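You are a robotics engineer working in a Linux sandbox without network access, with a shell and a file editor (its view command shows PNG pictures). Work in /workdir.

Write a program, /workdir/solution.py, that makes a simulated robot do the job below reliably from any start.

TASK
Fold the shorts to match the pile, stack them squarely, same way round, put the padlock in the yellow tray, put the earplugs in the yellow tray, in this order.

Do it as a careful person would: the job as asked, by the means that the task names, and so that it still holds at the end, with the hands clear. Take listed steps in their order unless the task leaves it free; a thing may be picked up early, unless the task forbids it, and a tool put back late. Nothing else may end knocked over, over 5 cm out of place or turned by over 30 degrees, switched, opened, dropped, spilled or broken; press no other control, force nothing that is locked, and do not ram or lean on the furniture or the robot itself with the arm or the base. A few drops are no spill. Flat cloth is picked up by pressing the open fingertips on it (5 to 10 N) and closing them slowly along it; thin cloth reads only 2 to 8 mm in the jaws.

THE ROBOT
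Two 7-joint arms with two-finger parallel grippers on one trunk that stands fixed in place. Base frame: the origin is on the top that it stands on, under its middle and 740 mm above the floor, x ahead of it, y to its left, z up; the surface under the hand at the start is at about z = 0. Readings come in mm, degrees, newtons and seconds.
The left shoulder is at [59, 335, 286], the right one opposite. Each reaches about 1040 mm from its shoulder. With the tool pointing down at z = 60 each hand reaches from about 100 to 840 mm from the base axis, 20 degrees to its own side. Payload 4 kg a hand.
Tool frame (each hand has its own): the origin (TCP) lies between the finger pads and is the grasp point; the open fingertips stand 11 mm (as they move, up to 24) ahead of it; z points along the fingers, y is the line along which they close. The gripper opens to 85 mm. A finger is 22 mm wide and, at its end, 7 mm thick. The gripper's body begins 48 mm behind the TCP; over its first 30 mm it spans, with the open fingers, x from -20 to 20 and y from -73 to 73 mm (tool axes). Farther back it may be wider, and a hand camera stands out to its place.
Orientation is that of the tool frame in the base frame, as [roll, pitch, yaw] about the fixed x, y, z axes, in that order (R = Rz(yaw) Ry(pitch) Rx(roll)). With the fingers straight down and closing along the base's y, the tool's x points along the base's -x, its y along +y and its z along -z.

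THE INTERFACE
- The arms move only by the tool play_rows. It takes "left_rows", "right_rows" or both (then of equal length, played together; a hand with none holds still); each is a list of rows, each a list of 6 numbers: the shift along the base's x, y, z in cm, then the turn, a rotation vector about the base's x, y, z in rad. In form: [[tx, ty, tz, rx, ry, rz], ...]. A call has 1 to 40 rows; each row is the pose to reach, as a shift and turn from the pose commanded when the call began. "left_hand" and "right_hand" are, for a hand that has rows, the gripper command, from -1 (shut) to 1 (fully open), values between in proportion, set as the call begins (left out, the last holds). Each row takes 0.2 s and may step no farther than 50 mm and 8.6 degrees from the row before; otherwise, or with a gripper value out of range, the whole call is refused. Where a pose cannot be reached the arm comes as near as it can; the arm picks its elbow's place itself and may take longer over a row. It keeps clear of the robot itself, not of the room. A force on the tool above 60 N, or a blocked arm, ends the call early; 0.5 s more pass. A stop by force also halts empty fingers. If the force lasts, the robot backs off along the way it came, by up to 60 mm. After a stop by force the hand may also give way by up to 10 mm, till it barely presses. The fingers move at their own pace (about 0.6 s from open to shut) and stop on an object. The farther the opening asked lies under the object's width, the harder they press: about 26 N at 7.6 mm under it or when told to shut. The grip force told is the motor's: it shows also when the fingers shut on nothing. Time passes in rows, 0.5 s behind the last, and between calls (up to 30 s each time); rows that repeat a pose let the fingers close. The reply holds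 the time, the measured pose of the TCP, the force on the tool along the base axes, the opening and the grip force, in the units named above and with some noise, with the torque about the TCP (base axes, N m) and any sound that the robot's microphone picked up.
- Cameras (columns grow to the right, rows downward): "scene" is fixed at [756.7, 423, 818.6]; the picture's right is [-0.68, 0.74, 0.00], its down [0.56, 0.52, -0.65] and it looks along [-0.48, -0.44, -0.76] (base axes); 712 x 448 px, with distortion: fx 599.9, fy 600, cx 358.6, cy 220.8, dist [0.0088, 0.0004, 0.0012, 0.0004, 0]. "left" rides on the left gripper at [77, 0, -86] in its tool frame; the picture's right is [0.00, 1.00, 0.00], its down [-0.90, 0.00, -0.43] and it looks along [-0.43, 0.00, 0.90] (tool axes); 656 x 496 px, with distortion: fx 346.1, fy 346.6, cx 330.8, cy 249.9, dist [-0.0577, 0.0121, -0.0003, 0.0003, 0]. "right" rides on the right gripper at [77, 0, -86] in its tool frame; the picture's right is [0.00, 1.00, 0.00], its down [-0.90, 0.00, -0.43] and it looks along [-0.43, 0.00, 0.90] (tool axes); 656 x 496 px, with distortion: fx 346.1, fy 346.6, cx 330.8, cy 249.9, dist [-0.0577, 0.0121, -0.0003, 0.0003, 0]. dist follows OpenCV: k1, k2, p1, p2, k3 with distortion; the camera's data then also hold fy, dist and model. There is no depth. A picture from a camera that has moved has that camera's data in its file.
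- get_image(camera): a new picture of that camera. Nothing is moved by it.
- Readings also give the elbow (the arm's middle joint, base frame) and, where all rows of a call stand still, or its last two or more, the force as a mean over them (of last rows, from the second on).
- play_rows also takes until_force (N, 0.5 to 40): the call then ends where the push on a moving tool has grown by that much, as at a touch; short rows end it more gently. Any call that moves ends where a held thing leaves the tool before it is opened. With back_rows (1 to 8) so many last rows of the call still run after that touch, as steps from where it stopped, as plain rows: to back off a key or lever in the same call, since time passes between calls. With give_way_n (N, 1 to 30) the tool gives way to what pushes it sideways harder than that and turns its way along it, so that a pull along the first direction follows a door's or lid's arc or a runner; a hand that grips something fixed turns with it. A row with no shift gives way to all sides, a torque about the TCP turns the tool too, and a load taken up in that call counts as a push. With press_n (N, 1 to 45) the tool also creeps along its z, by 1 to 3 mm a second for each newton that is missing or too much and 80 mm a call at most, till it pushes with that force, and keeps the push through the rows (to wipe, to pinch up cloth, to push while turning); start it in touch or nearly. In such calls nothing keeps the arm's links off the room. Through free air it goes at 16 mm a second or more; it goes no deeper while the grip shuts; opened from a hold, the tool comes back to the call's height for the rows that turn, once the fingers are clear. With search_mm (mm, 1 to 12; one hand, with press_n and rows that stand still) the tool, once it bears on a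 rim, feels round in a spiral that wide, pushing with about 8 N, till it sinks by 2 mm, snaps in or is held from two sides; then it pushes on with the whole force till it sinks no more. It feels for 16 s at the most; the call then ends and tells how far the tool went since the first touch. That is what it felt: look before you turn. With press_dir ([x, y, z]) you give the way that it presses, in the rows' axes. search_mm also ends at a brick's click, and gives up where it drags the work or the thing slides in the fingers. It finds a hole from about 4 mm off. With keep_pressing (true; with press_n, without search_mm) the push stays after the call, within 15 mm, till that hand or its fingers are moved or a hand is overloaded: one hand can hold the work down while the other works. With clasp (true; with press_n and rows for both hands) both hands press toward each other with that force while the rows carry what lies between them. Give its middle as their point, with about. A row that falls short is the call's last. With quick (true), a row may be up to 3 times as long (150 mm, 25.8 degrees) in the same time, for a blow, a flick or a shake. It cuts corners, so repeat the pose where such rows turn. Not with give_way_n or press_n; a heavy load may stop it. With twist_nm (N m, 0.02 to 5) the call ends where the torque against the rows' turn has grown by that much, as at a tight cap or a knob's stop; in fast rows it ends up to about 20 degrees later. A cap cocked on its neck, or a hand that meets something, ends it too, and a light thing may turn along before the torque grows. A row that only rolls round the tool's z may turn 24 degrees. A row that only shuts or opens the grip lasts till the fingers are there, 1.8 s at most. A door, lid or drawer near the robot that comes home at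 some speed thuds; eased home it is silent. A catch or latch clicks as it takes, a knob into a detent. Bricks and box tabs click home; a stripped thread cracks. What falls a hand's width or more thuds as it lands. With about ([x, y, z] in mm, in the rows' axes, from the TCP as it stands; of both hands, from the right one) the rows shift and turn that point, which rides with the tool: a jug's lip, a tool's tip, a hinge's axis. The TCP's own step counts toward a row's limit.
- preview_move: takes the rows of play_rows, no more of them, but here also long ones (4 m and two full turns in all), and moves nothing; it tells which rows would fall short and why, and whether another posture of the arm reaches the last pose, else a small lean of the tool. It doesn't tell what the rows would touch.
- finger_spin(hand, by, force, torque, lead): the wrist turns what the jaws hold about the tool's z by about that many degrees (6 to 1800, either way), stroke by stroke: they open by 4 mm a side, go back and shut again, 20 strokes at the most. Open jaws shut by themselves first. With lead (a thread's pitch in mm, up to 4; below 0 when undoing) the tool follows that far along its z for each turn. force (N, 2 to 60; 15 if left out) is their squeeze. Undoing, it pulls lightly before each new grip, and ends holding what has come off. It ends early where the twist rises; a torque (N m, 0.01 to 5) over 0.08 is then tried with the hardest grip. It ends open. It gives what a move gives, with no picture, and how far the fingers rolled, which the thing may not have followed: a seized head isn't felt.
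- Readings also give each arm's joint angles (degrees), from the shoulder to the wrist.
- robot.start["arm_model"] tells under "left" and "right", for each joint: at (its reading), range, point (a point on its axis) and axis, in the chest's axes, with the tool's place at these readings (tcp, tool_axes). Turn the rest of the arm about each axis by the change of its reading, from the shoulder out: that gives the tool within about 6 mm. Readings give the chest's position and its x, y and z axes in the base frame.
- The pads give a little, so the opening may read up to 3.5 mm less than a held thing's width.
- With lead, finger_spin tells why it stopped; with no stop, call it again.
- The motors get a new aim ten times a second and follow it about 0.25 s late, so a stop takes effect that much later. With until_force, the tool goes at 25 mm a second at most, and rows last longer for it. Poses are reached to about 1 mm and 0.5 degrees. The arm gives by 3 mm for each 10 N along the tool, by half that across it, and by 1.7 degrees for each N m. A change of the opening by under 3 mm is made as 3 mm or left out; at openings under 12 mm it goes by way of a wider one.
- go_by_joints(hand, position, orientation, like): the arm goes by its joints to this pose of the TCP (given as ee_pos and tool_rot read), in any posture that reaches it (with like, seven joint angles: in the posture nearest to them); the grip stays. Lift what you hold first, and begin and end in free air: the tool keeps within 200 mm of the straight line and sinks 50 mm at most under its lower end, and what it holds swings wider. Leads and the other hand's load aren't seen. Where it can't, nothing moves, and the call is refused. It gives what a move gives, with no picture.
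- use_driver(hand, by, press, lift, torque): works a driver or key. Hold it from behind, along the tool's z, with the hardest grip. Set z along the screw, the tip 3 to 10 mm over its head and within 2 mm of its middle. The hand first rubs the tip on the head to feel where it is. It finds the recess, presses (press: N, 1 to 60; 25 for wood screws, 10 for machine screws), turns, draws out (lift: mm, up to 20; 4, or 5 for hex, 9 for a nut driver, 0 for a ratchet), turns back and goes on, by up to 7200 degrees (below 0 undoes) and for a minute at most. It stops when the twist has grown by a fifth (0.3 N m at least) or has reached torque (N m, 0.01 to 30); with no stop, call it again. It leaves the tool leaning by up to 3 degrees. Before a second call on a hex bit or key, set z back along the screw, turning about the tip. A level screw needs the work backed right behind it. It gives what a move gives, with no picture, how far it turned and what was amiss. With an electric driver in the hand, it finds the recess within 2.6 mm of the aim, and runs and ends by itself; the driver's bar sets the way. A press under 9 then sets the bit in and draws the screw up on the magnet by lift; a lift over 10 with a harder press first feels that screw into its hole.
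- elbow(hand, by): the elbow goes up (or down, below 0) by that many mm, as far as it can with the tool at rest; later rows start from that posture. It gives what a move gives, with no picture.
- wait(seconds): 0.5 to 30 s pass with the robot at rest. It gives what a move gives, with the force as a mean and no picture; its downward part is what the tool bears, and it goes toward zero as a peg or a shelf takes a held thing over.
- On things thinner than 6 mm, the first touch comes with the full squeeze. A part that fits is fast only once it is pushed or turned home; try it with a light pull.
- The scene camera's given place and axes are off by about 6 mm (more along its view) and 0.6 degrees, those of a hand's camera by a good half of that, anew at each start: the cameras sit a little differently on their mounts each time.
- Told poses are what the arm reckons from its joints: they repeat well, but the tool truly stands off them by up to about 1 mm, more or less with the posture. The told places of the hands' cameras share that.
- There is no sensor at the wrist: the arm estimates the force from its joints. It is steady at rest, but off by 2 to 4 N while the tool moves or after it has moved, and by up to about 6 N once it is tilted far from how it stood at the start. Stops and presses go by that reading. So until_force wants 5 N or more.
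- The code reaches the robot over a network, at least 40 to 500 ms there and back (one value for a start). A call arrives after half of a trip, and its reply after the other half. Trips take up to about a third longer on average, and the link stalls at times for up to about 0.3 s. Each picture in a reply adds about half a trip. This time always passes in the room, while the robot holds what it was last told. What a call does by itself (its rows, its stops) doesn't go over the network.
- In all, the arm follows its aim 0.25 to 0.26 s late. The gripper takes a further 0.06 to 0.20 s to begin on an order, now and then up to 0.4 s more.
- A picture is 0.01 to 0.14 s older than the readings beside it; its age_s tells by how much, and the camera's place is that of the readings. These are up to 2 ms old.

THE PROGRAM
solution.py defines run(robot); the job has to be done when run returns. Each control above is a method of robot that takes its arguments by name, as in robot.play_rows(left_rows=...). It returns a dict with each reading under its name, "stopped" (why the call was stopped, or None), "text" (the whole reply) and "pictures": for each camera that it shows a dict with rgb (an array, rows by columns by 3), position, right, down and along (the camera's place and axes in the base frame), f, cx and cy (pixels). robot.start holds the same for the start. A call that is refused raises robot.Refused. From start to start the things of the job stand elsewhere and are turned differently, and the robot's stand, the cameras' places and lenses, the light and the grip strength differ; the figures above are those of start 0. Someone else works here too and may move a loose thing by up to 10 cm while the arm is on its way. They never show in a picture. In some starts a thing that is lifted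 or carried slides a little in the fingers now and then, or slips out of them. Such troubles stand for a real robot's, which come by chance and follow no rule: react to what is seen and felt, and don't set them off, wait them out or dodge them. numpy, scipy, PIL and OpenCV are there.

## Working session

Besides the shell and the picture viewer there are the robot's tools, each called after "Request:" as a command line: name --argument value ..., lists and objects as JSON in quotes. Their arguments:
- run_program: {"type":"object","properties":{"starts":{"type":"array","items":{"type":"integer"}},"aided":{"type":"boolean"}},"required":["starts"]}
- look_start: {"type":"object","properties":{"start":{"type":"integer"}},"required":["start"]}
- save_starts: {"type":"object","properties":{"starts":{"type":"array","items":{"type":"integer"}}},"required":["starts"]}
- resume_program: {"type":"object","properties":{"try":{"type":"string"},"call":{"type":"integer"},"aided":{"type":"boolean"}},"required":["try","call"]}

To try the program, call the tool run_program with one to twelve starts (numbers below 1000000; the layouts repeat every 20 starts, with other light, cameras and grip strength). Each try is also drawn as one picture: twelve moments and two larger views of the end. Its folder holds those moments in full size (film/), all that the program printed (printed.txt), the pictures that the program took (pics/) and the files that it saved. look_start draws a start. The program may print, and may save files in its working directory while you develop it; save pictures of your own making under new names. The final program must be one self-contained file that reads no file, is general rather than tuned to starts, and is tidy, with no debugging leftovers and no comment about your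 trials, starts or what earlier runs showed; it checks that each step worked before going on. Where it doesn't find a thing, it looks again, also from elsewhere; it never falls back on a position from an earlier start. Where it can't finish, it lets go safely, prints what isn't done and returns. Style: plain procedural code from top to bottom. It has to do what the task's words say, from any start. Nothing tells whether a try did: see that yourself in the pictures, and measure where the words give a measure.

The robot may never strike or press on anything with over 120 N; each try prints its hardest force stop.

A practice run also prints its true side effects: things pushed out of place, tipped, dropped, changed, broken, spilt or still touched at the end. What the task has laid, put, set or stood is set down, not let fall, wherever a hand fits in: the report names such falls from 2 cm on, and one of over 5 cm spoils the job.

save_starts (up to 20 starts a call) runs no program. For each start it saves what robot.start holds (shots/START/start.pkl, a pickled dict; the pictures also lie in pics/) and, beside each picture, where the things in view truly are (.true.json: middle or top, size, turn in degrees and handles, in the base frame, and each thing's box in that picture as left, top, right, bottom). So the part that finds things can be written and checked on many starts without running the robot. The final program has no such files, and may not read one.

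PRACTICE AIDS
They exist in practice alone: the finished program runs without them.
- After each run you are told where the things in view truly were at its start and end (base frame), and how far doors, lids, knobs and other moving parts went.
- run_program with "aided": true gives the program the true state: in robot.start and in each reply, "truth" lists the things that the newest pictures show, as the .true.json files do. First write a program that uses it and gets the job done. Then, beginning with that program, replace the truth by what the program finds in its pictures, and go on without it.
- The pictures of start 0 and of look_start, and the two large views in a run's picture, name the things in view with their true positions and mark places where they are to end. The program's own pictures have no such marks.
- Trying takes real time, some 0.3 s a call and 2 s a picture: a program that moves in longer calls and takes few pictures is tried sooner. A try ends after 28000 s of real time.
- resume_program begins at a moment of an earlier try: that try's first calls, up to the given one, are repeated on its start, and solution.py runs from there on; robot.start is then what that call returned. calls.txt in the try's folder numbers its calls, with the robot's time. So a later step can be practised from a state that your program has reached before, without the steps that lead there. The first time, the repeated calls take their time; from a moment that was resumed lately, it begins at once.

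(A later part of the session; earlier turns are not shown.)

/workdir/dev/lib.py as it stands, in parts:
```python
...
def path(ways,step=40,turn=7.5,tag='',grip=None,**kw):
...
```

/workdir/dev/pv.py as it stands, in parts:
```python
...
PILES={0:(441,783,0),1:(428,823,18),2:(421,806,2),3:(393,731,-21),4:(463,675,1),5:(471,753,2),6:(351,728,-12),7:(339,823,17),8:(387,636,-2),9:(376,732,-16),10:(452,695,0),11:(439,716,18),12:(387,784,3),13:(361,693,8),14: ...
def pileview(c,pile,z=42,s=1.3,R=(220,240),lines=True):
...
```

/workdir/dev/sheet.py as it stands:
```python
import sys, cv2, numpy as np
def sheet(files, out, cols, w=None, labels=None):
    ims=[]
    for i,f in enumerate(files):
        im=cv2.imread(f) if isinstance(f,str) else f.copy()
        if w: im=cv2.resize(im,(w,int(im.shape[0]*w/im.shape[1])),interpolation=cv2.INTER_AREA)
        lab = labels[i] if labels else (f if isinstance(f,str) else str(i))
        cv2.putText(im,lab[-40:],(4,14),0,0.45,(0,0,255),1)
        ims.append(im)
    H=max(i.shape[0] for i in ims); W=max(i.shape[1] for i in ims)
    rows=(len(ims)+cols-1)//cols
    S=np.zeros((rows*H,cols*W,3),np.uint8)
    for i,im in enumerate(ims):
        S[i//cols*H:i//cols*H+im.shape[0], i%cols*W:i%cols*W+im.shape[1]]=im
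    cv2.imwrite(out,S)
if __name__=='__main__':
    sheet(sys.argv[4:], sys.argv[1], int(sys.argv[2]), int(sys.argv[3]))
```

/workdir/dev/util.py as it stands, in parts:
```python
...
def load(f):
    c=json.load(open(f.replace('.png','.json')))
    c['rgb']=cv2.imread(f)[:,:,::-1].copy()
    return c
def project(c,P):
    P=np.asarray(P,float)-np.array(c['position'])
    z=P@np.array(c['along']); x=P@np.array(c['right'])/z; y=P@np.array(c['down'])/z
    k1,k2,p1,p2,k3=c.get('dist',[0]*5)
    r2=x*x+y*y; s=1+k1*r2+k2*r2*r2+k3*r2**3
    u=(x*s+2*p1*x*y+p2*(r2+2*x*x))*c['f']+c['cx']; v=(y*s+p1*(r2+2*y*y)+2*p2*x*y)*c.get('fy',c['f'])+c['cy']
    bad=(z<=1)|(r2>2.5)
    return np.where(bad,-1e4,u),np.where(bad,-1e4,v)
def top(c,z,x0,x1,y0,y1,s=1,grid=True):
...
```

View /workdir/dev/s.jpg

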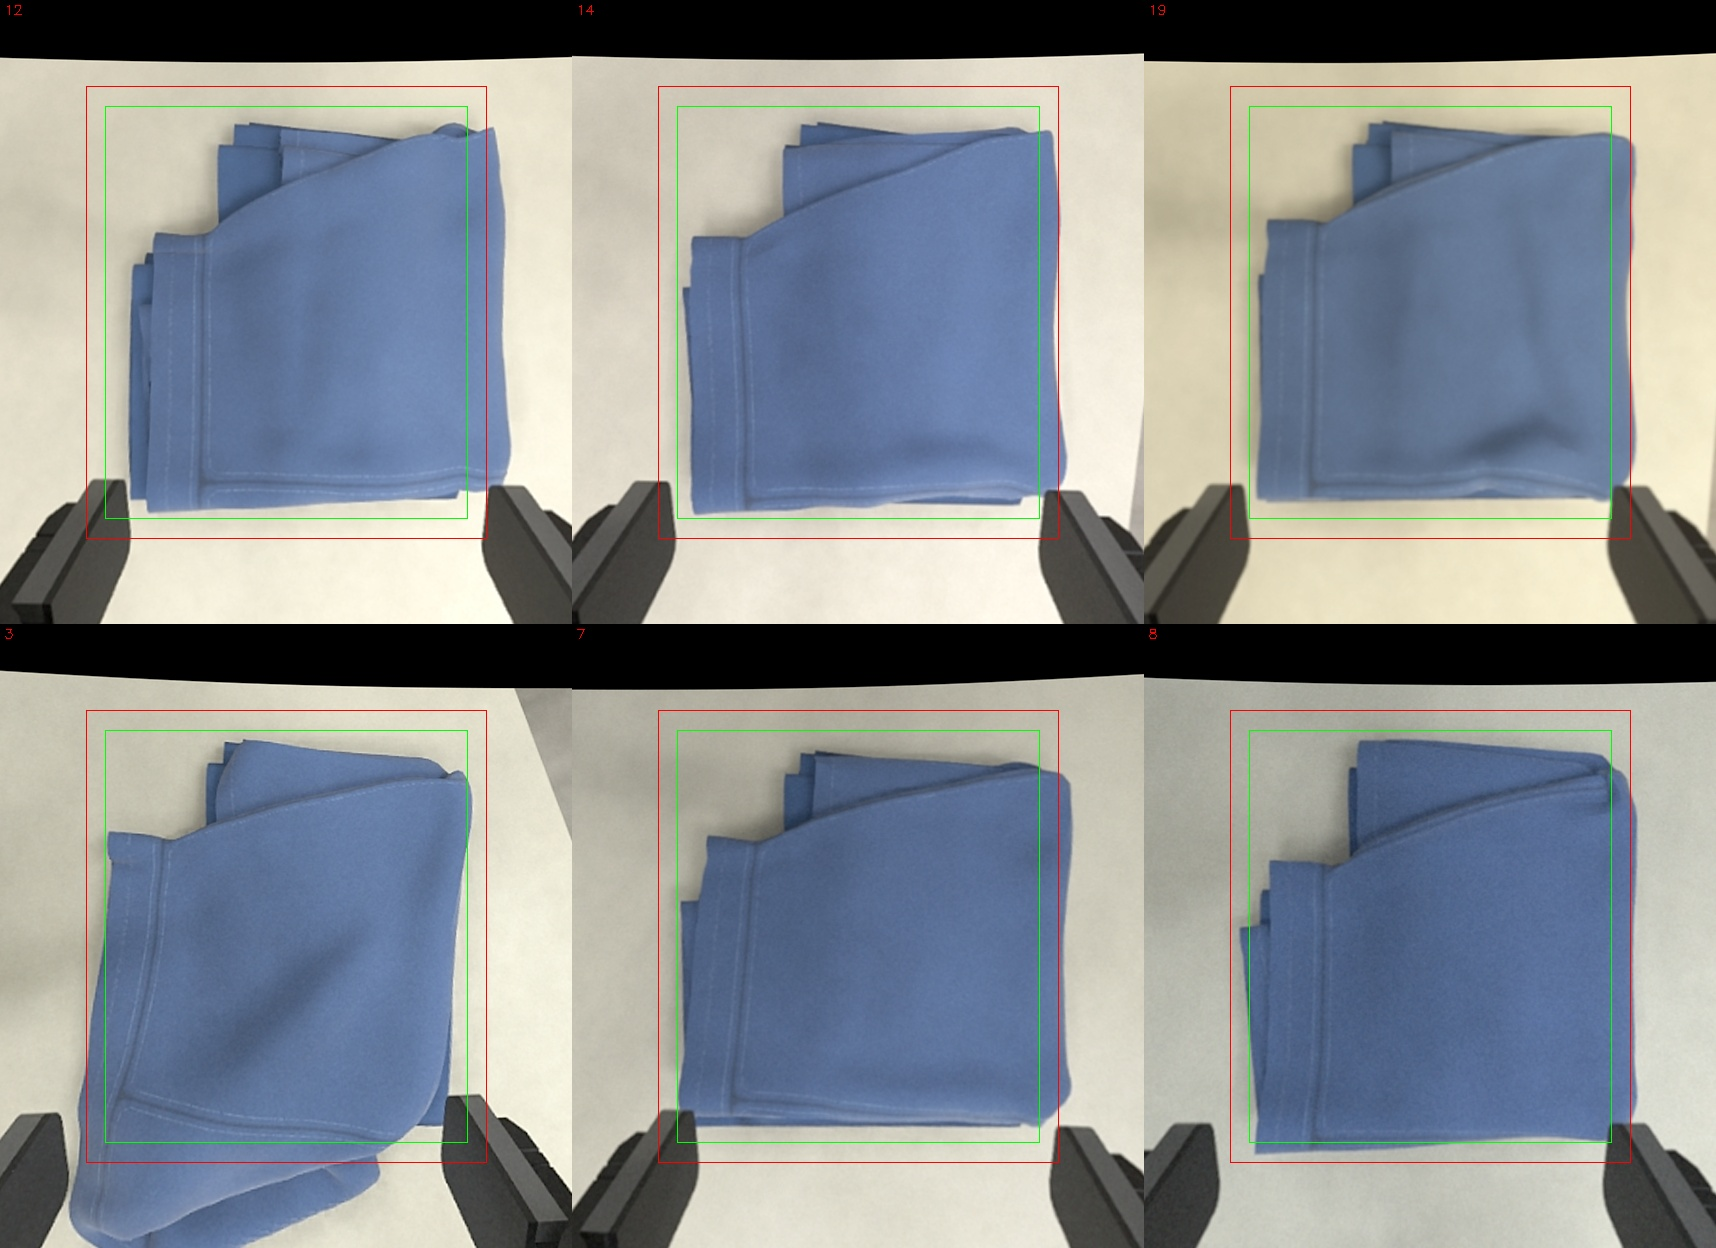

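```bash
cd /workdir; ls runs/005_start3/pics runs/006_start14/pics; python3 - <<'E'
import json,glob
for f in glob.glob('shots/8/pics/*.true.json')+glob.glob('shots/8/*.true.json'):
    print(f); 
    for t in json.load(open(f)): print('  ',t)
E
grep -E "pic" runs/010_start3/log.txt; fs="$(ls runs/010_start3/pics/*.png | grep -v 000_ | sed -n '5,16p')"; python3 dev/sheet.py dev/s.jpg 4 480 $fs
```

```text
runs/005_start3/pics:
000_left.json
000_left.png
000_right.json
000_right.png
000_scene.json
000_scene.png
002_left.json
002_left.png

runs/006_start14/pics:
000_left.json
000_left.png
000_right.json
000_right.png
000_scene.json
000_scene.png
002_left.json
002_left.png
shots/8/pics/000_scene.true.json
   time_s
   things
shots/8/pics/000_right.true.json
   time_s
   things
shots/8/pics/000_left.true.json
   time_s
   things
#4 pic left s1pressed
#5 pic right s1pressed
#7 pic left s1closed
#8 pic right s1closed
#11 pic left laid
#12 pic right laid
#17 pic left half
#18 pic scene half
#22 pic right s2pressed
#23 pic left s2pressed
#25 pic right s2closed
#26 pic left s2closed
#28 pic left hang
#29 pic right hang
#30 pic scene hang
#33 pic scene over
#35 pic left lay
#36 pic right lay
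#37 pic scene lay
#42 pic right predrag
#44 pic left drag
#45 pic right drag
#47 pic left drag
#48 pic right drag
#52 pic left end
#53 pic right end
#54 pic scene end
```

View /workdir/dev/s.jpg

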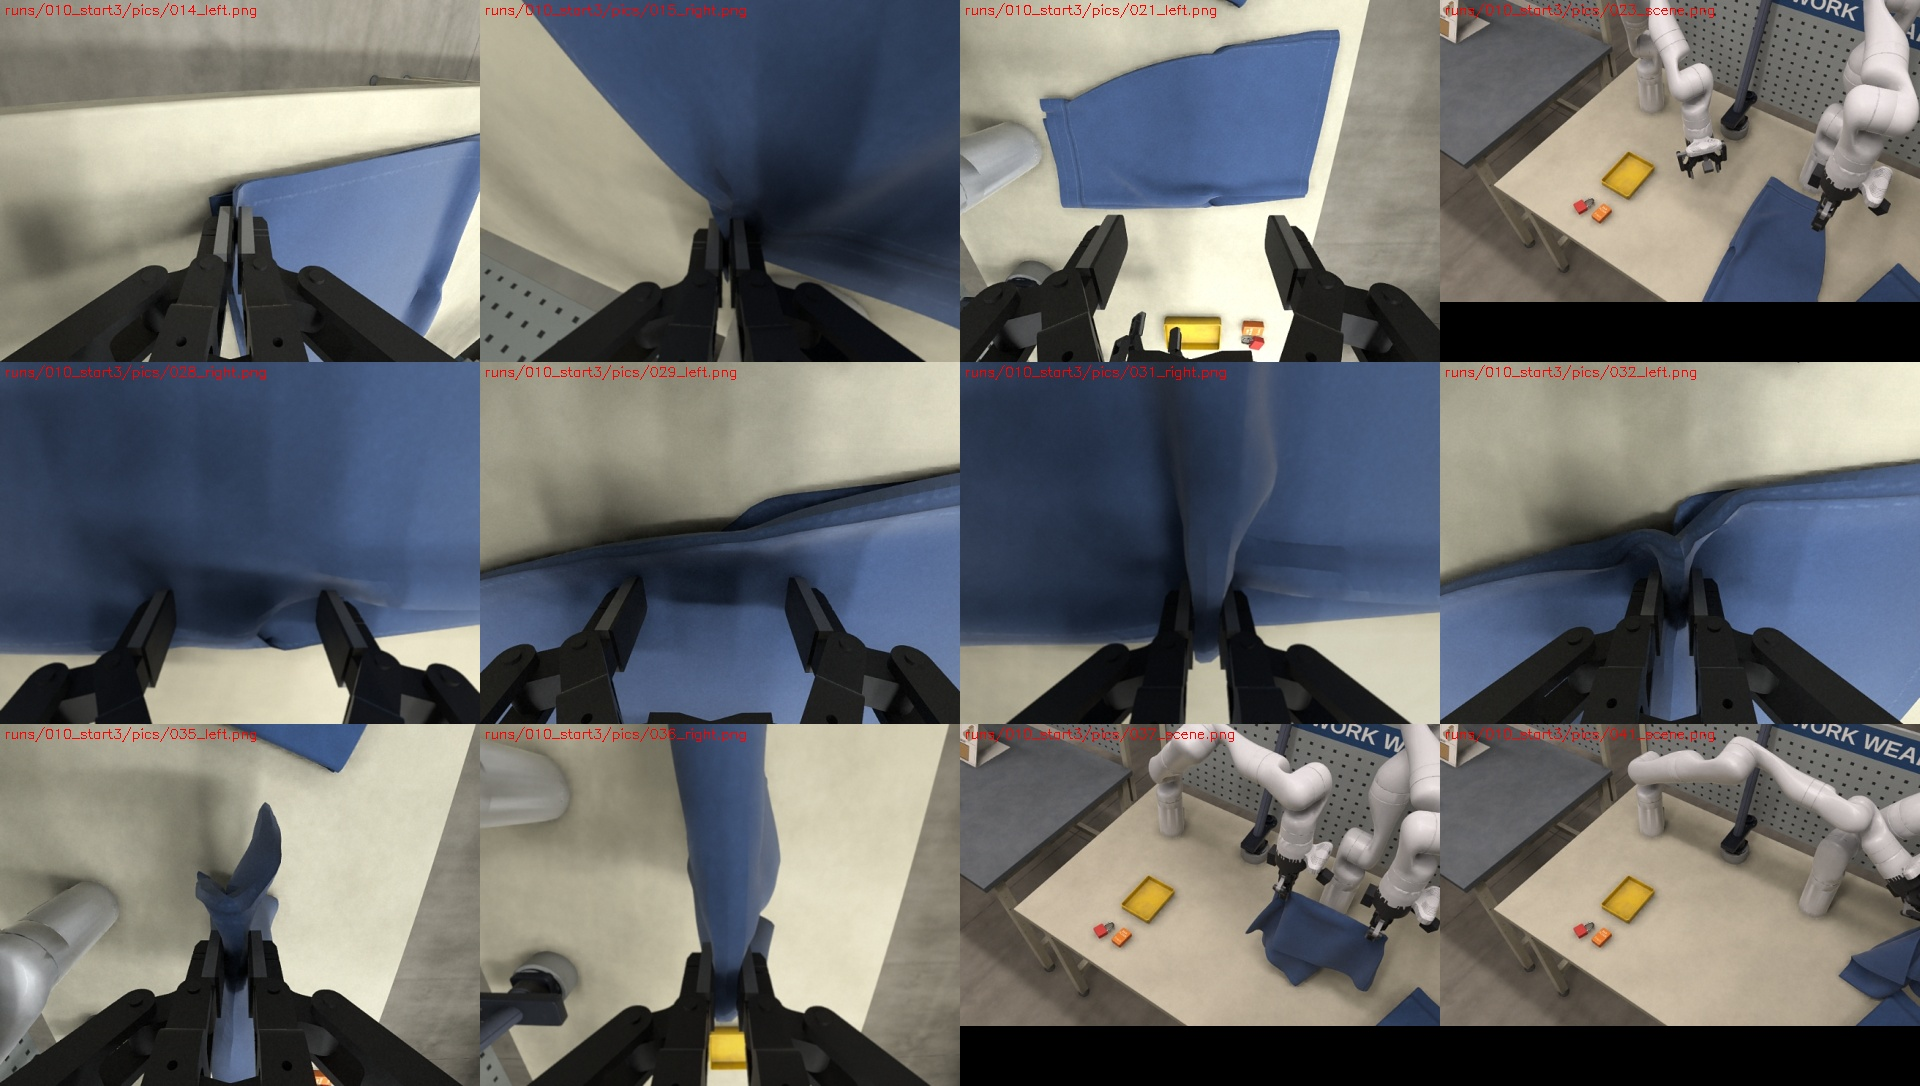

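```bash
cd /workdir; python3 - <<'E'
import json,glob,sys
sys.path.insert(0,'dev')
for f in glob.glob('shots/8/pics/000_scene.true.json'):
    for t in json.load(open(f))['things']: print('  ',t)
from pv import *
ims=[];lab=[]
for d,s in (('005_start3',3),('006_start14',14),('005_start4',4)):
    c=load(f'runs/{d}/pics/002_left.png'); print(c['position'])
    for z in (27,):
        ims.append(pileview(c,PILES[s],z=z,s=1.45)); lab.append(f'{s} z{z}')
sheet(ims,'dev/s.jpg',3,labels=lab)
E
grep -E "LIFT|over|LAY|closes2" runs/010_start3/log.txt | cut -c1-400
```

```text
   {'name': 'blue work shorts', 'centre': [372.0, 95.0, 3.0], 'corners': [[130.0, 293.0, 7.0], [131.0, -100.0, 11.0], [610.0, -222.0, 7.0], [610.0, 412.0, 7.0]], 'top_z': 19.0, 'own_corners': [[610.0, -222.0, 7.0], [610.0, 412.0, 7.0], [130.0, 293.0, 7.0], [131.0, -100.0, 11.0]], 'lies_open': 1.0, 'neck': [130.0, 95.0, 2.0], 'box': [290, 192, 604, 446]}
   {'name': 'padlock', 'centre': [612.0, -283.0, 9.0], 'size': [38.0, 65.0, 17.0], 'yaw': -137.0, 'tilt': 0, 'foot_top_z': [0.0, 17.0], 'box': [248, 324, 281, 348]}
   {'name': 'issue tray', 'top': [380.0, -295.0, 4.0], 'size': [109.0, 144.0], 'yaw': 90.0}
   {'name': 'earplugs', 'centre': [512.0, -266.0, 10.0], 'size': [36.0, 55.0, 20.0], 'yaw': 79.0, 'tilt': 0, 'foot_top_z': [0.0, 20.0], 'box': [275, 286, 302, 315]}
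   {'name': 'yellow tray', 'centre': [380.0, -295.0, 13.0], 'size': [115.0, 150.0, 25.0], 'yaw': 90.0, 'tilt': 0, 'foot_top_z': [0.0, 25.0], 'box': [264, 216, 333, 283]}
[380.3, 497.1, 466.2]
[381.0, 594.9, 466.2]
[381.2, 445.0, 466.4]
#24 t43.2 closes2 r [409.1,236.1,5.8] [270,0,1] F[-1.2,0.7,8.4] o11.5 g19.9 j[48,67,-29,51,28,67,19] e[323,-47,453] | l [411.9,445.3,5.6] [270,1,0] F[2.7,-0.1,8.0] o11.8 g18.9 j[-6,36,17,122,-25,25,-47] e[308,363,623]
#27 t47.2 LIFT l [326.6,446.7,296.3] [270,0,0] F[1.4,0.3,-1.2] o11.5 g17.2 j[7,-3,30,107,2,76,-68] e[43,337,705] | r [329.1,232.7,292.0] [270,1,3] F[0.6,-0.4,-1.9] o10.0 g17.5 j[54,47,-30,39,22,95,17] e[240,-87,576]
#31 t54.5 over l [265.3,818.2,305.0] [249,0,0] F[0.2,-2.0,0.8] o11.5 g17.6 j[-79,33,-23,60,13,89,-10] e[98,552,640] | r [190.8,620.0,306.3] [249,10,58] F[-0.8,1.4,-3.9] o8.5 g13.8 j[78,60,-18,35,30,28,-29] e[139,24,497]
#33 pic scene over
#34 t61.1 LAY l [463.5,742.1,45.7] [249,0,0] F[0.9,-0.3,0.0] o11.5 g17.5 j[-56,51,-19,75,18,56,-36] e[239,602,551] | r [387.3,544.3,46.4] [249,8,46] F[-1.4,1.5,-2.2] o8.5 g14.4 j[58,78,-32,36,28,25,-4] e[283,14,373]
```

View /workdir/dev/s.jpg

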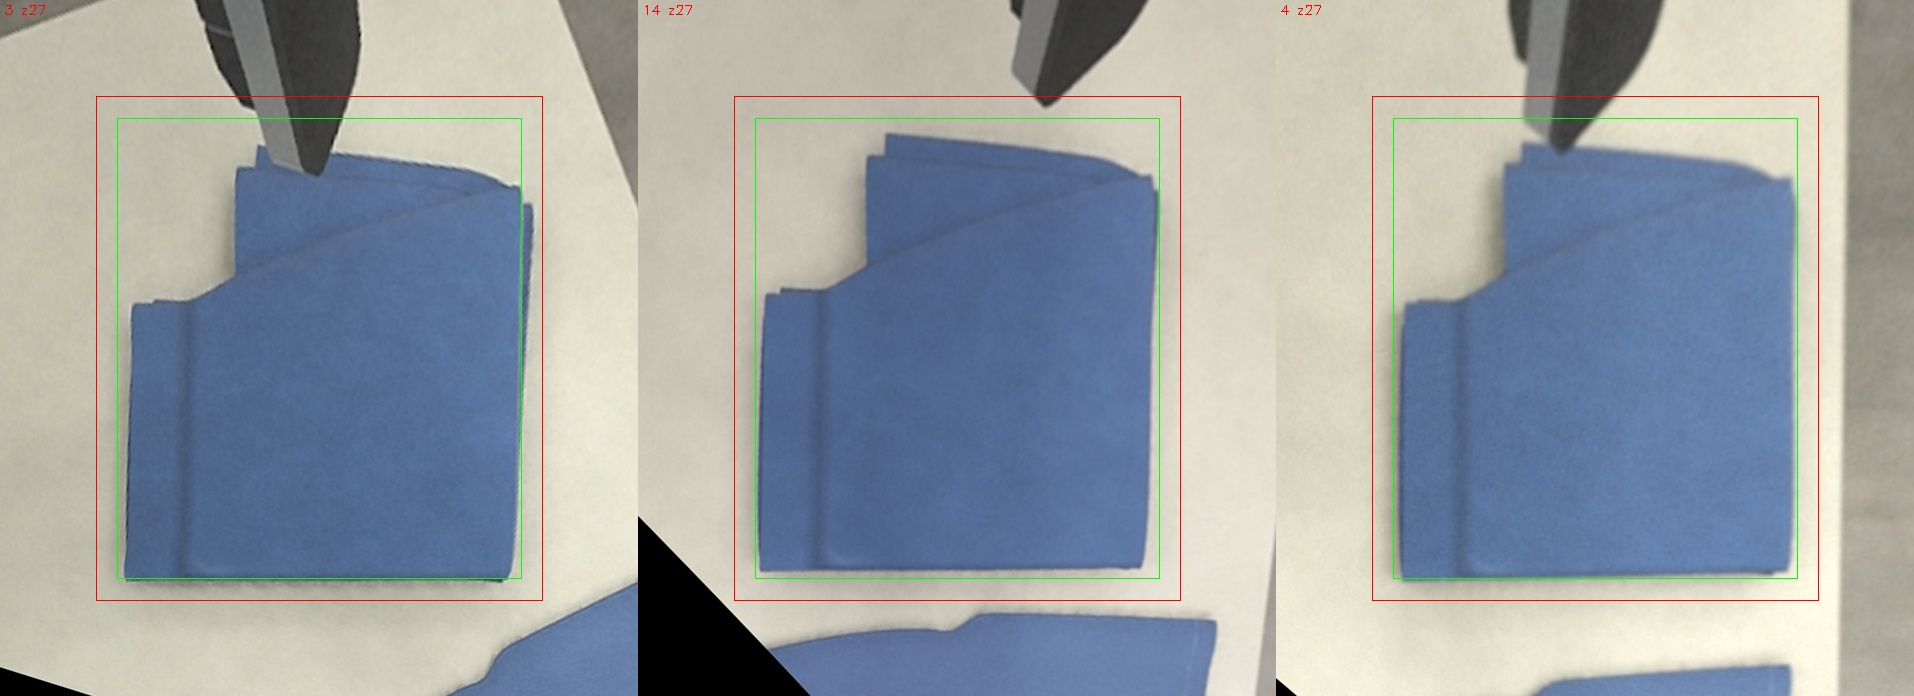

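```bash
cd /workdir; python3 - <<'E'
import json,glob,sys
sys.path.insert(0,'dev')
from util import *; from sheet import sheet
ims=[];lab=[]
for s in range(20):
    c=load(f'shots/{s}/pics/000_right.png')
    T={t['name']:t for t in json.load(open(f'shots/{s}/pics/000_scene.true.json'))['things']}
    ty=T['yellow tray']['centre'][1]
    im=top(c,15,290,670,ty-190,ty+190,1,grid=False); ims.append(im); lab.append(str(s))
    print(s,np.round(c['position']),[(k[:3],T[k]['centre'][:2],T[k].get('yaw')) for k in T if k in('padlock','earplugs','yellow tray','blue work shorts')])
sheet(ims,'dev/s.jpg',5,labels=lab)
E
```

```text
0 [ 362. -139.  385.] [('blu', [372.0, 295.0], None), ('pad', [598.0, -195.0], -116.0), ('ear', [586.0, -81.0], 82.0), ('yel', [476.0, -206.0], 4.0)]
1 [ 417. -227.  348.] [('blu', [372.0, 295.0], None), ('pad', [513.0, -129.0], -68.0), ('ear', [514.0, -240.0], -52.0), ('yel', [380.0, -95.0], 90.0)]
2 [ 423. -214.  364.] [('blu', [372.0, 295.0], None), ('pad', [536.0, -213.0], -64.0), ('ear', [570.0, -129.0], 12.0), ('yel', [380.0, -95.0], 90.0)]
3 [ 412. -238.  320.] [('blu', [372.0, 195.0], None), ('pad', [544.0, -240.0], 69.0), ('ear', [541.0, -174.0], 86.0), ('yel', [380.0, -195.0], 90.0)]
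4 [ 391. -404.  426.] [('blu', [372.0, 145.0], None), ('pad', [522.0, -288.0], -1.0), ('ear', [591.0, -358.0], 145.0), ('yel', [380.0, -245.0], 90.0)]
5 [ 351. -167.  358.] [('blu', [372.0, 245.0], None), ('pad', [594.0, -205.0], 94.0), ('ear', [500.0, -172.0], 18.0), ('yel', [380.0, -145.0], 90.0)]
6 [ 434. -320.  321.] [('blu', [372.0, 195.0], None), ('pad', [532.0, -194.0], 55.0), ('ear', [611.0, -229.0], 0.0), ('yel', [380.0, -195.0], 90.0)]
7 [ 363. -136.  336.] [('blu', [372.0, 295.0], None), ('pad', [563.0, -235.0], 135.0), ('ear', [583.0, -117.0], 100.0), ('yel', [380.0, -95.0], 90.0)]
8 [ 455. -474.  330.] [('blu', [372.0, 95.0], None), ('pad', [612.0, -283.0], -137.0), ('ear', [512.0, -266.0], 79.0), ('yel', [380.0, -295.0], 90.0)]
9 [ 375. -301.  375.] [('blu', [372.0, 195.0], None), ('pad', [591.0, -268.0], -6.0), ('ear', [514.0, -188.0], -129.0), ('yel', [380.0, -195.0], 90.0)]
10 [ 397. -263.  321.] [('blu', [372.0, 195.0], None), ('pad', [580.0, -224.0], 19.0), ('ear', [495.0, -201.0], -168.0), ('yel', [380.0, -195.0], 90.0)]
11 [ 408. -247.  383.] [('blu', [372.0, 195.0], None), ('pad', [555.0, -269.0], -85.0), ('ear', [562.0, -195.0], 31.0), ('yel', [380.0, -195.0], 90.0)]
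12 [ 365. -126.  407.] [('blu', [372.0, 295.0], None), ('pad', [554.0, -108.0], 1.0), ('ear', [403.0, -260.0], 161.0), ('yel', [380.0, -95.0], 90.0)]
13 [ 348. -178.  408.] [('blu', [372.0, 195.0], None), ('pad', [520.0, -165.0], -173.0), ('ear', [576.0, -249.0], 38.0), ('yel', [380.0, -195.0], 90.0)]
14 [373. -97. 394.] [('blu', [372.0, 295.0], None), ('pad', [514.0, -76.0], 47.0), ('ear', [589.0, -198.0], 44.0), ('yel', [380.0, -95.0], 90.0)]
15 [ 362. -140.  382.] [('blu', [372.0, 295.0], None), ('pad', [510.0, -99.0], 86.0), ('ear', [495.0, -232.0], -135.0), ('yel', [380.0, -95.0], 90.0)]
16 [ 369. -120.  406.] [('blu', [372.0, 295.0], None), ('pad', [524.0, -200.0], -96.0), ('ear', [592.0, -117.0], 100.0), ('yel', [380.0, -95.0], 90.0)]
17 [ 397. -268.  335.] [('blu', [372.0, 195.0], None), ('pad', [524.0, -198.0], -12.0), ('ear', [606.0, -202.0], -118.0), ('yel', [380.0, -195.0], 90.0)]
18 [ 445. -149.  318.] [('blu', [372.0, 295.0], None), ('pad', [546.0, -60.0], 103.0), ('ear', [472.0, -255.0], 173.0), ('yel', [380.0, -95.0], 90.0)]
19 [ 352. -163.  402.] [('blu', [372.0, 295.0], None), ('pad', [513.0, -200.0], -44.0), ('ear', [518.0, -95.0], -21.0), ('yel', [380.0, -95.0], 90.0)]
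```

View /workdir/dev/s.jpg

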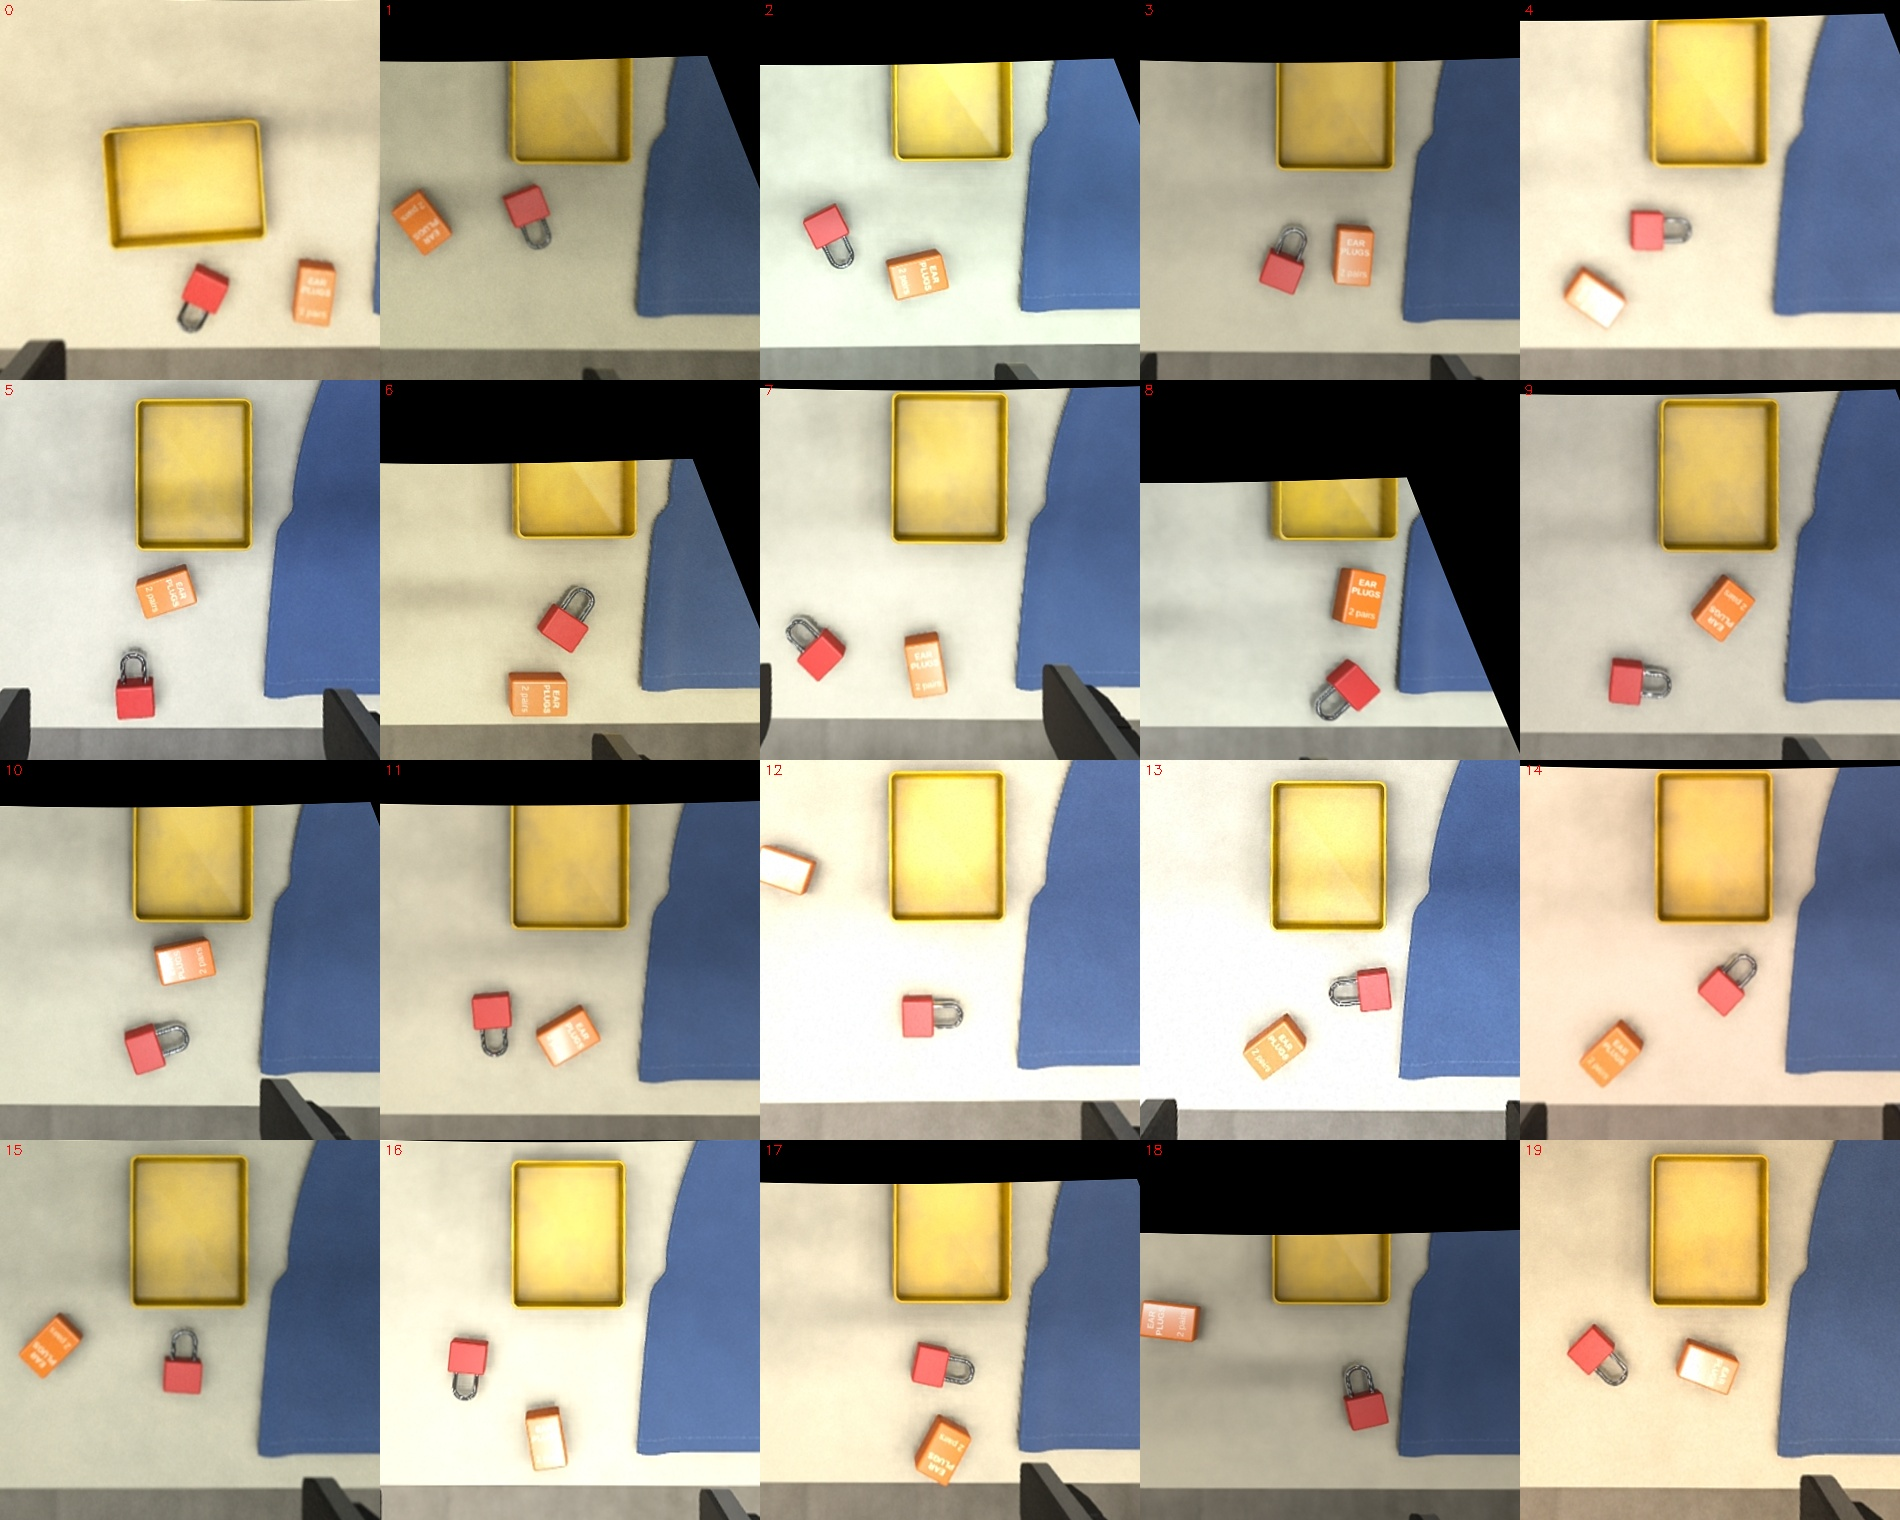

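Request:
save_starts --starts '[100,101,102,103,104,105,106,107,108,109,110,111,112,113,114,115,116,117,118,119]'

```text
shots/100: start.pkl, pics/000_scene.true.json, pics/000_right.true.json, pics/000_left.true.json
shots/101: start.pkl, pics/000_scene.true.json, pics/000_right.true.json, pics/000_left.true.json
shots/102: start.pkl, pics/000_scene.true.json, pics/000_right.true.json, pics/000_left.true.json
shots/103: start.pkl, pics/000_scene.true.json, pics/000_right.true.json, pics/000_left.true.json
shots/104: start.pkl, pics/000_scene.true.json, pics/000_right.true.json, pics/000_left.true.json
shots/105: start.pkl, pics/000_scene.true.json, pics/000_right.true.json, pics/000_left.true.json
shots/106: start.pkl, pics/000_scene.true.json, pics/000_right.true.json, pics/000_left.true.json
shots/107: start.pkl, pics/000_scene.true.json, pics/000_right.true.json, pics/000_left.true.json
shots/108: start.pkl, pics/000_scene.true.json, pics/000_right.true.json, pics/000_left.true.json
shots/109: start.pkl, pics/000_scene.true.json, pics/000_right.true.json, pics/000_left.true.json
shots/110: start.pkl, pics/000_scene.true.json, pics/000_right.true.json, pics/000_left.true.json
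shots/111: start.pkl, pics/000_scene.true.json, pics/000_right.true.json, pics/000_left.true.json
shots/112: start.pkl, pics/000_scene.true.json, pics/000_right.true.json, pics/000_left.true.json
shots/113: start.pkl, pics/000_scene.true.json, pics/000_right.true.json, pics/000_left.true.json
shots/114: start.pkl, pics/000_scene.true.json, pics/000_right.true.json, pics/000_left.true.json
shots/115: start.pkl, pics/000_scene.true.json, pics/000_right.true.json, pics/000_left.true.json
shots/116: start.pkl, pics/000_scene.true.json, pics/000_right.true.json, pics/000_left.true.json
shots/117: start.pkl, pics/000_scene.true.json, pics/000_right.true.json, pics/000_left.true.json
shots/118: start.pkl, pics/000_scene.true.json, pics/000_right.true.json, pics/000_left.true.json
shots/119: start.pkl, pics/000_scene.true.json, pics/000_right.true.json, pics/000_left.true.json
```

Request:
save_starts --starts '[120,121,122,123,124,125,126,127,128,129,130,131,132,133,134,135,136,137,138,139]'

```text
shots/120: start.pkl, pics/000_scene.true.json, pics/000_right.true.json, pics/000_left.true.json
shots/121: start.pkl, pics/000_scene.true.json, pics/000_right.true.json, pics/000_left.true.json
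shots/122: start.pkl, pics/000_scene.true.json, pics/000_right.true.json, pics/000_left.true.json
shots/123: start.pkl, pics/000_scene.true.json, pics/000_right.true.json, pics/000_left.true.json
shots/124: start.pkl, pics/000_scene.true.json, pics/000_right.true.json, pics/000_left.true.json
shots/125: start.pkl, pics/000_scene.true.json, pics/000_right.true.json, pics/000_left.true.json
shots/126: start.pkl, pics/000_scene.true.json, pics/000_right.true.json, pics/000_left.true.json
shots/127: start.pkl, pics/000_scene.true.json, pics/000_right.true.json, pics/000_left.true.json
shots/128: start.pkl, pics/000_scene.true.json, pics/000_right.true.json, pics/000_left.true.json
shots/129: start.pkl, pics/000_scene.true.json, pics/000_right.true.json, pics/000_left.true.json
shots/130: start.pkl, pics/000_scene.true.json, pics/000_right.true.json, pics/000_left.true.json
shots/131: start.pkl, pics/000_scene.true.json, pics/000_right.true.json, pics/000_left.true.json
shots/132: start.pkl, pics/000_scene.true.json, pics/000_right.true.json, pics/000_left.true.json
shots/133: start.pkl, pics/000_scene.true.json, pics/000_right.true.json, pics/000_left.true.json
shots/134: start.pkl, pics/000_scene.true.json, pics/000_right.true.json, pics/000_left.true.json
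shots/135: start.pkl, pics/000_scene.true.json, pics/000_right.true.json, pics/000_left.true.json
shots/136: start.pkl, pics/000_scene.true.json, pics/000_right.true.json, pics/000_left.true.json
shots/137: start.pkl, pics/000_scene.true.json, pics/000_right.true.json, pics/000_left.true.json
shots/138: start.pkl, pics/000_scene.true.json, pics/000_right.true.json, pics/000_left.true.json
shots/139: start.pkl, pics/000_scene.true.json, pics/000_right.true.json, pics/000_left.true.json
```

```bash
cd /workdir; cat > dev/hue.py <<'E'
import json,glob,sys,os
sys.path.insert(0,'dev')
from util import *
import matplotlib; matplotlib.use('Agg')
E
python3 - <<'E'
import json,glob,sys,os
sys.path.insert(0,'/workdir/dev')
from util import *
R={}
for s in list(range(20))+list(range(100,140)):
    T={t['name']:t for t in json.load(open(f'shots/{s}/pics/000_scene.true.json'))['things']}
    if s in(0,100,120,1,101,121): print(s,[(k[:3],T[k]['centre'][:2],T[k].get('yaw')) for k in T if k in('padlock','earplugs','yellow tray','blue work shorts')], load(f'shots/{s}/pics/000_scene.png')['position'],load(f'shots/{s}/pics/000_left.png')['position'])
    for cam in('right','left','scene'):
        c=load(f'shots/{s}/pics/000_{cam}.png'); rgb=cv2.GaussianBlur(c['rgb'],(0,0),1).astype('f4')
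        def samp(x,y,z,yaw,a,b,da=0,db=0):
            t=np.radians(yaw); A,B=np.meshgrid(np.linspace(-a,a,9)+da,np.linspace(-b,b,9)+db)
            u,v=project(c,np.c_[(x+A*np.cos(t)-B*np.sin(t)).ravel(),(y+A*np.sin(t)+B*np.cos(t)).ravel(),np.full(81,z)])
            ok=(u>0)&(v>0)&(u<rgb.shape[1]-1)&(v<(280 if cam!='scene' else 440))
            return rgb[v[ok].astype(int),u[ok].astype(int)]
        yc=T['blue work shorts']['centre'][1]
        tab=samp(400,yc-520,0,0,150,40) if cam!='left' else np.zeros((0,3))
        for k,p in dict(table=tab,cloth=samp(400,yc,4,0,15,200),pad=samp(*T['padlock']['centre'][:2],17,T['padlock']['yaw'],10,7,0,-17),ear=samp(*T['earplugs']['centre'][:2],20,T['earplugs']['yaw'],11,18),tray=samp(*T['yellow tray']['centre'][:2],4,T['yellow tray']['yaw'],40,55)).items():
            if len(p)>40:
                m=np.median(p,0); h=cv2.cvtColor(m[None,None]/255,cv2.COLOR_RGB2HSV)[0,0]
                R.setdefault((k,cam=='scene'),[]).append([(h[0]+60)%360-60,h[1],h[2],(m[2]-m[0])/(m[2]+m[0]),s])
np.set_printoptions(precision=2,suppress=True,linewidth=200)
for k,v in sorted(R.items()):
    v=np.array(v); print(k,len(v),*[np.percentile(v[:,i],[0,4,50,96,100]) for i in range(4)])
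E
```

```text
0 [('blu', [372.0, 295.0], None), ('pad', [598.0, -195.0], -116.0), ('ear', [586.0, -81.0], 82.0), ('yel', [476.0, -206.0], 4.0)] [756.7, 423.0, 818.6] [343.3, 187.1, 354.3]
1 [('blu', [372.0, 295.0], None), ('pad', [513.0, -129.0], -68.0), ('ear', [514.0, -240.0], -52.0), ('yel', [380.0, -95.0], 90.0)] [618.6, 477.8, 807.4] [401.8, 257.3, 353.8]
100 [('blu', [372.0, 295.0], None), ('pad', [598.0, -195.0], -116.0), ('ear', [586.0, -82.0], 82.0), ('yel', [476.0, -206.0], 4.0)] [804.7, 559.4, 668.0] [419.9, 222.0, 319.6]
101 [('blu', [372.0, 295.0], None), ('pad', [513.0, -129.0], -68.0), ('ear', [514.0, -240.0], -52.0), ('yel', [380.0, -95.0], 90.0)] [934.6, 126.8, 744.0] [353.5, 161.8, 389.4]
120 [('blu', [372.0, 295.0], None), ('pad', [598.0, -195.0], -116.0), ('ear', [586.0, -81.0], 82.0), ('yel', [476.0, -206.0], 4.0)] [930.0, 244.0, 782.5] [349.2, 171.1, 350.9]
121 [('blu', [372.0, 295.0], None), ('pad', [513.0, -129.0], -68.0), ('ear', [514.0, -240.0], -52.0), ('yel', [380.0, -95.0], 90.0)] [993.5, 338.5, 570.0] [336.7, 201.0, 376.0]
('cloth', False) 61 [215.74 216.49 218.89 221.18 222.  ] [0.36 0.37 0.46 0.52 0.53] [0.4  0.42 0.51 0.6  0.66] [0.22 0.23 0.29 0.35 0.36]
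('cloth', True) 60 [ 60.   214.74 218.87 222.11 224.08] [0.02 0.34 0.42 0.48 0.5 ] [0.17 0.4  0.5  0.59 0.64] [-0.01  0.2   0.26  0.32  0.33]
('ear', False) 70 [20.71 23.95 28.09 54.59 66.32] [0.   0.05 0.48 0.67 0.75] [0.73 0.84 0.98 1.   1.  ] [-0.6  -0.51 -0.32 -0.03 -0.  ]
('ear', True) 60 [23.31 25.03 30.65 39.81 47.89] [0.22 0.37 0.56 0.73 0.75] [0.82 0.83 0.96 0.99 0.99] [-0.61 -0.57 -0.39 -0.23 -0.13]
('pad', False) 73 [-0.39  0.    2.59  5.24  8.51] [0.42 0.46 0.59 0.7  0.73] [0.71 0.78 0.92 1.   1.  ] [-0.57 -0.54 -0.42 -0.3  -0.26]
('pad', True) 60 [-0.86  0.79  3.51 25.42 36.28] [0.19 0.22 0.67 0.75 0.77] [0.63 0.71 0.92 1.   1.  ] [-0.62 -0.59 -0.5  -0.13 -0.11]
('table', False) 60 [31.64 36.76 47.14 64.18 81.82] [0.05 0.08 0.16 0.25 0.28] [0.58 0.67 0.83 1.   1.  ] [-0.16 -0.14 -0.09 -0.03 -0.03]
('table', True) 60 [26.15 34.65 46.75 68.23 98.57] [0.06 0.08 0.16 0.26 0.52] [0.65 0.73 0.86 1.   1.  ] [-0.35 -0.15 -0.09 -0.04 -0.01]
('tray', False) 85 [40.71 41.12 45.98 56.98 60.  ] [0.4  0.45 0.55 0.69 0.72] [0.64 0.76 0.91 1.   1.  ] [-0.57 -0.53 -0.38 -0.29 -0.25]
('tray', True) 60 [42.16 42.81 46.52 50.28 60.  ] [0.51 0.63 0.75 0.8  0.81] [0.7  0.77 0.89 1.   1.  ] [-0.68 -0.66 -0.59 -0.46 -0.34]
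```

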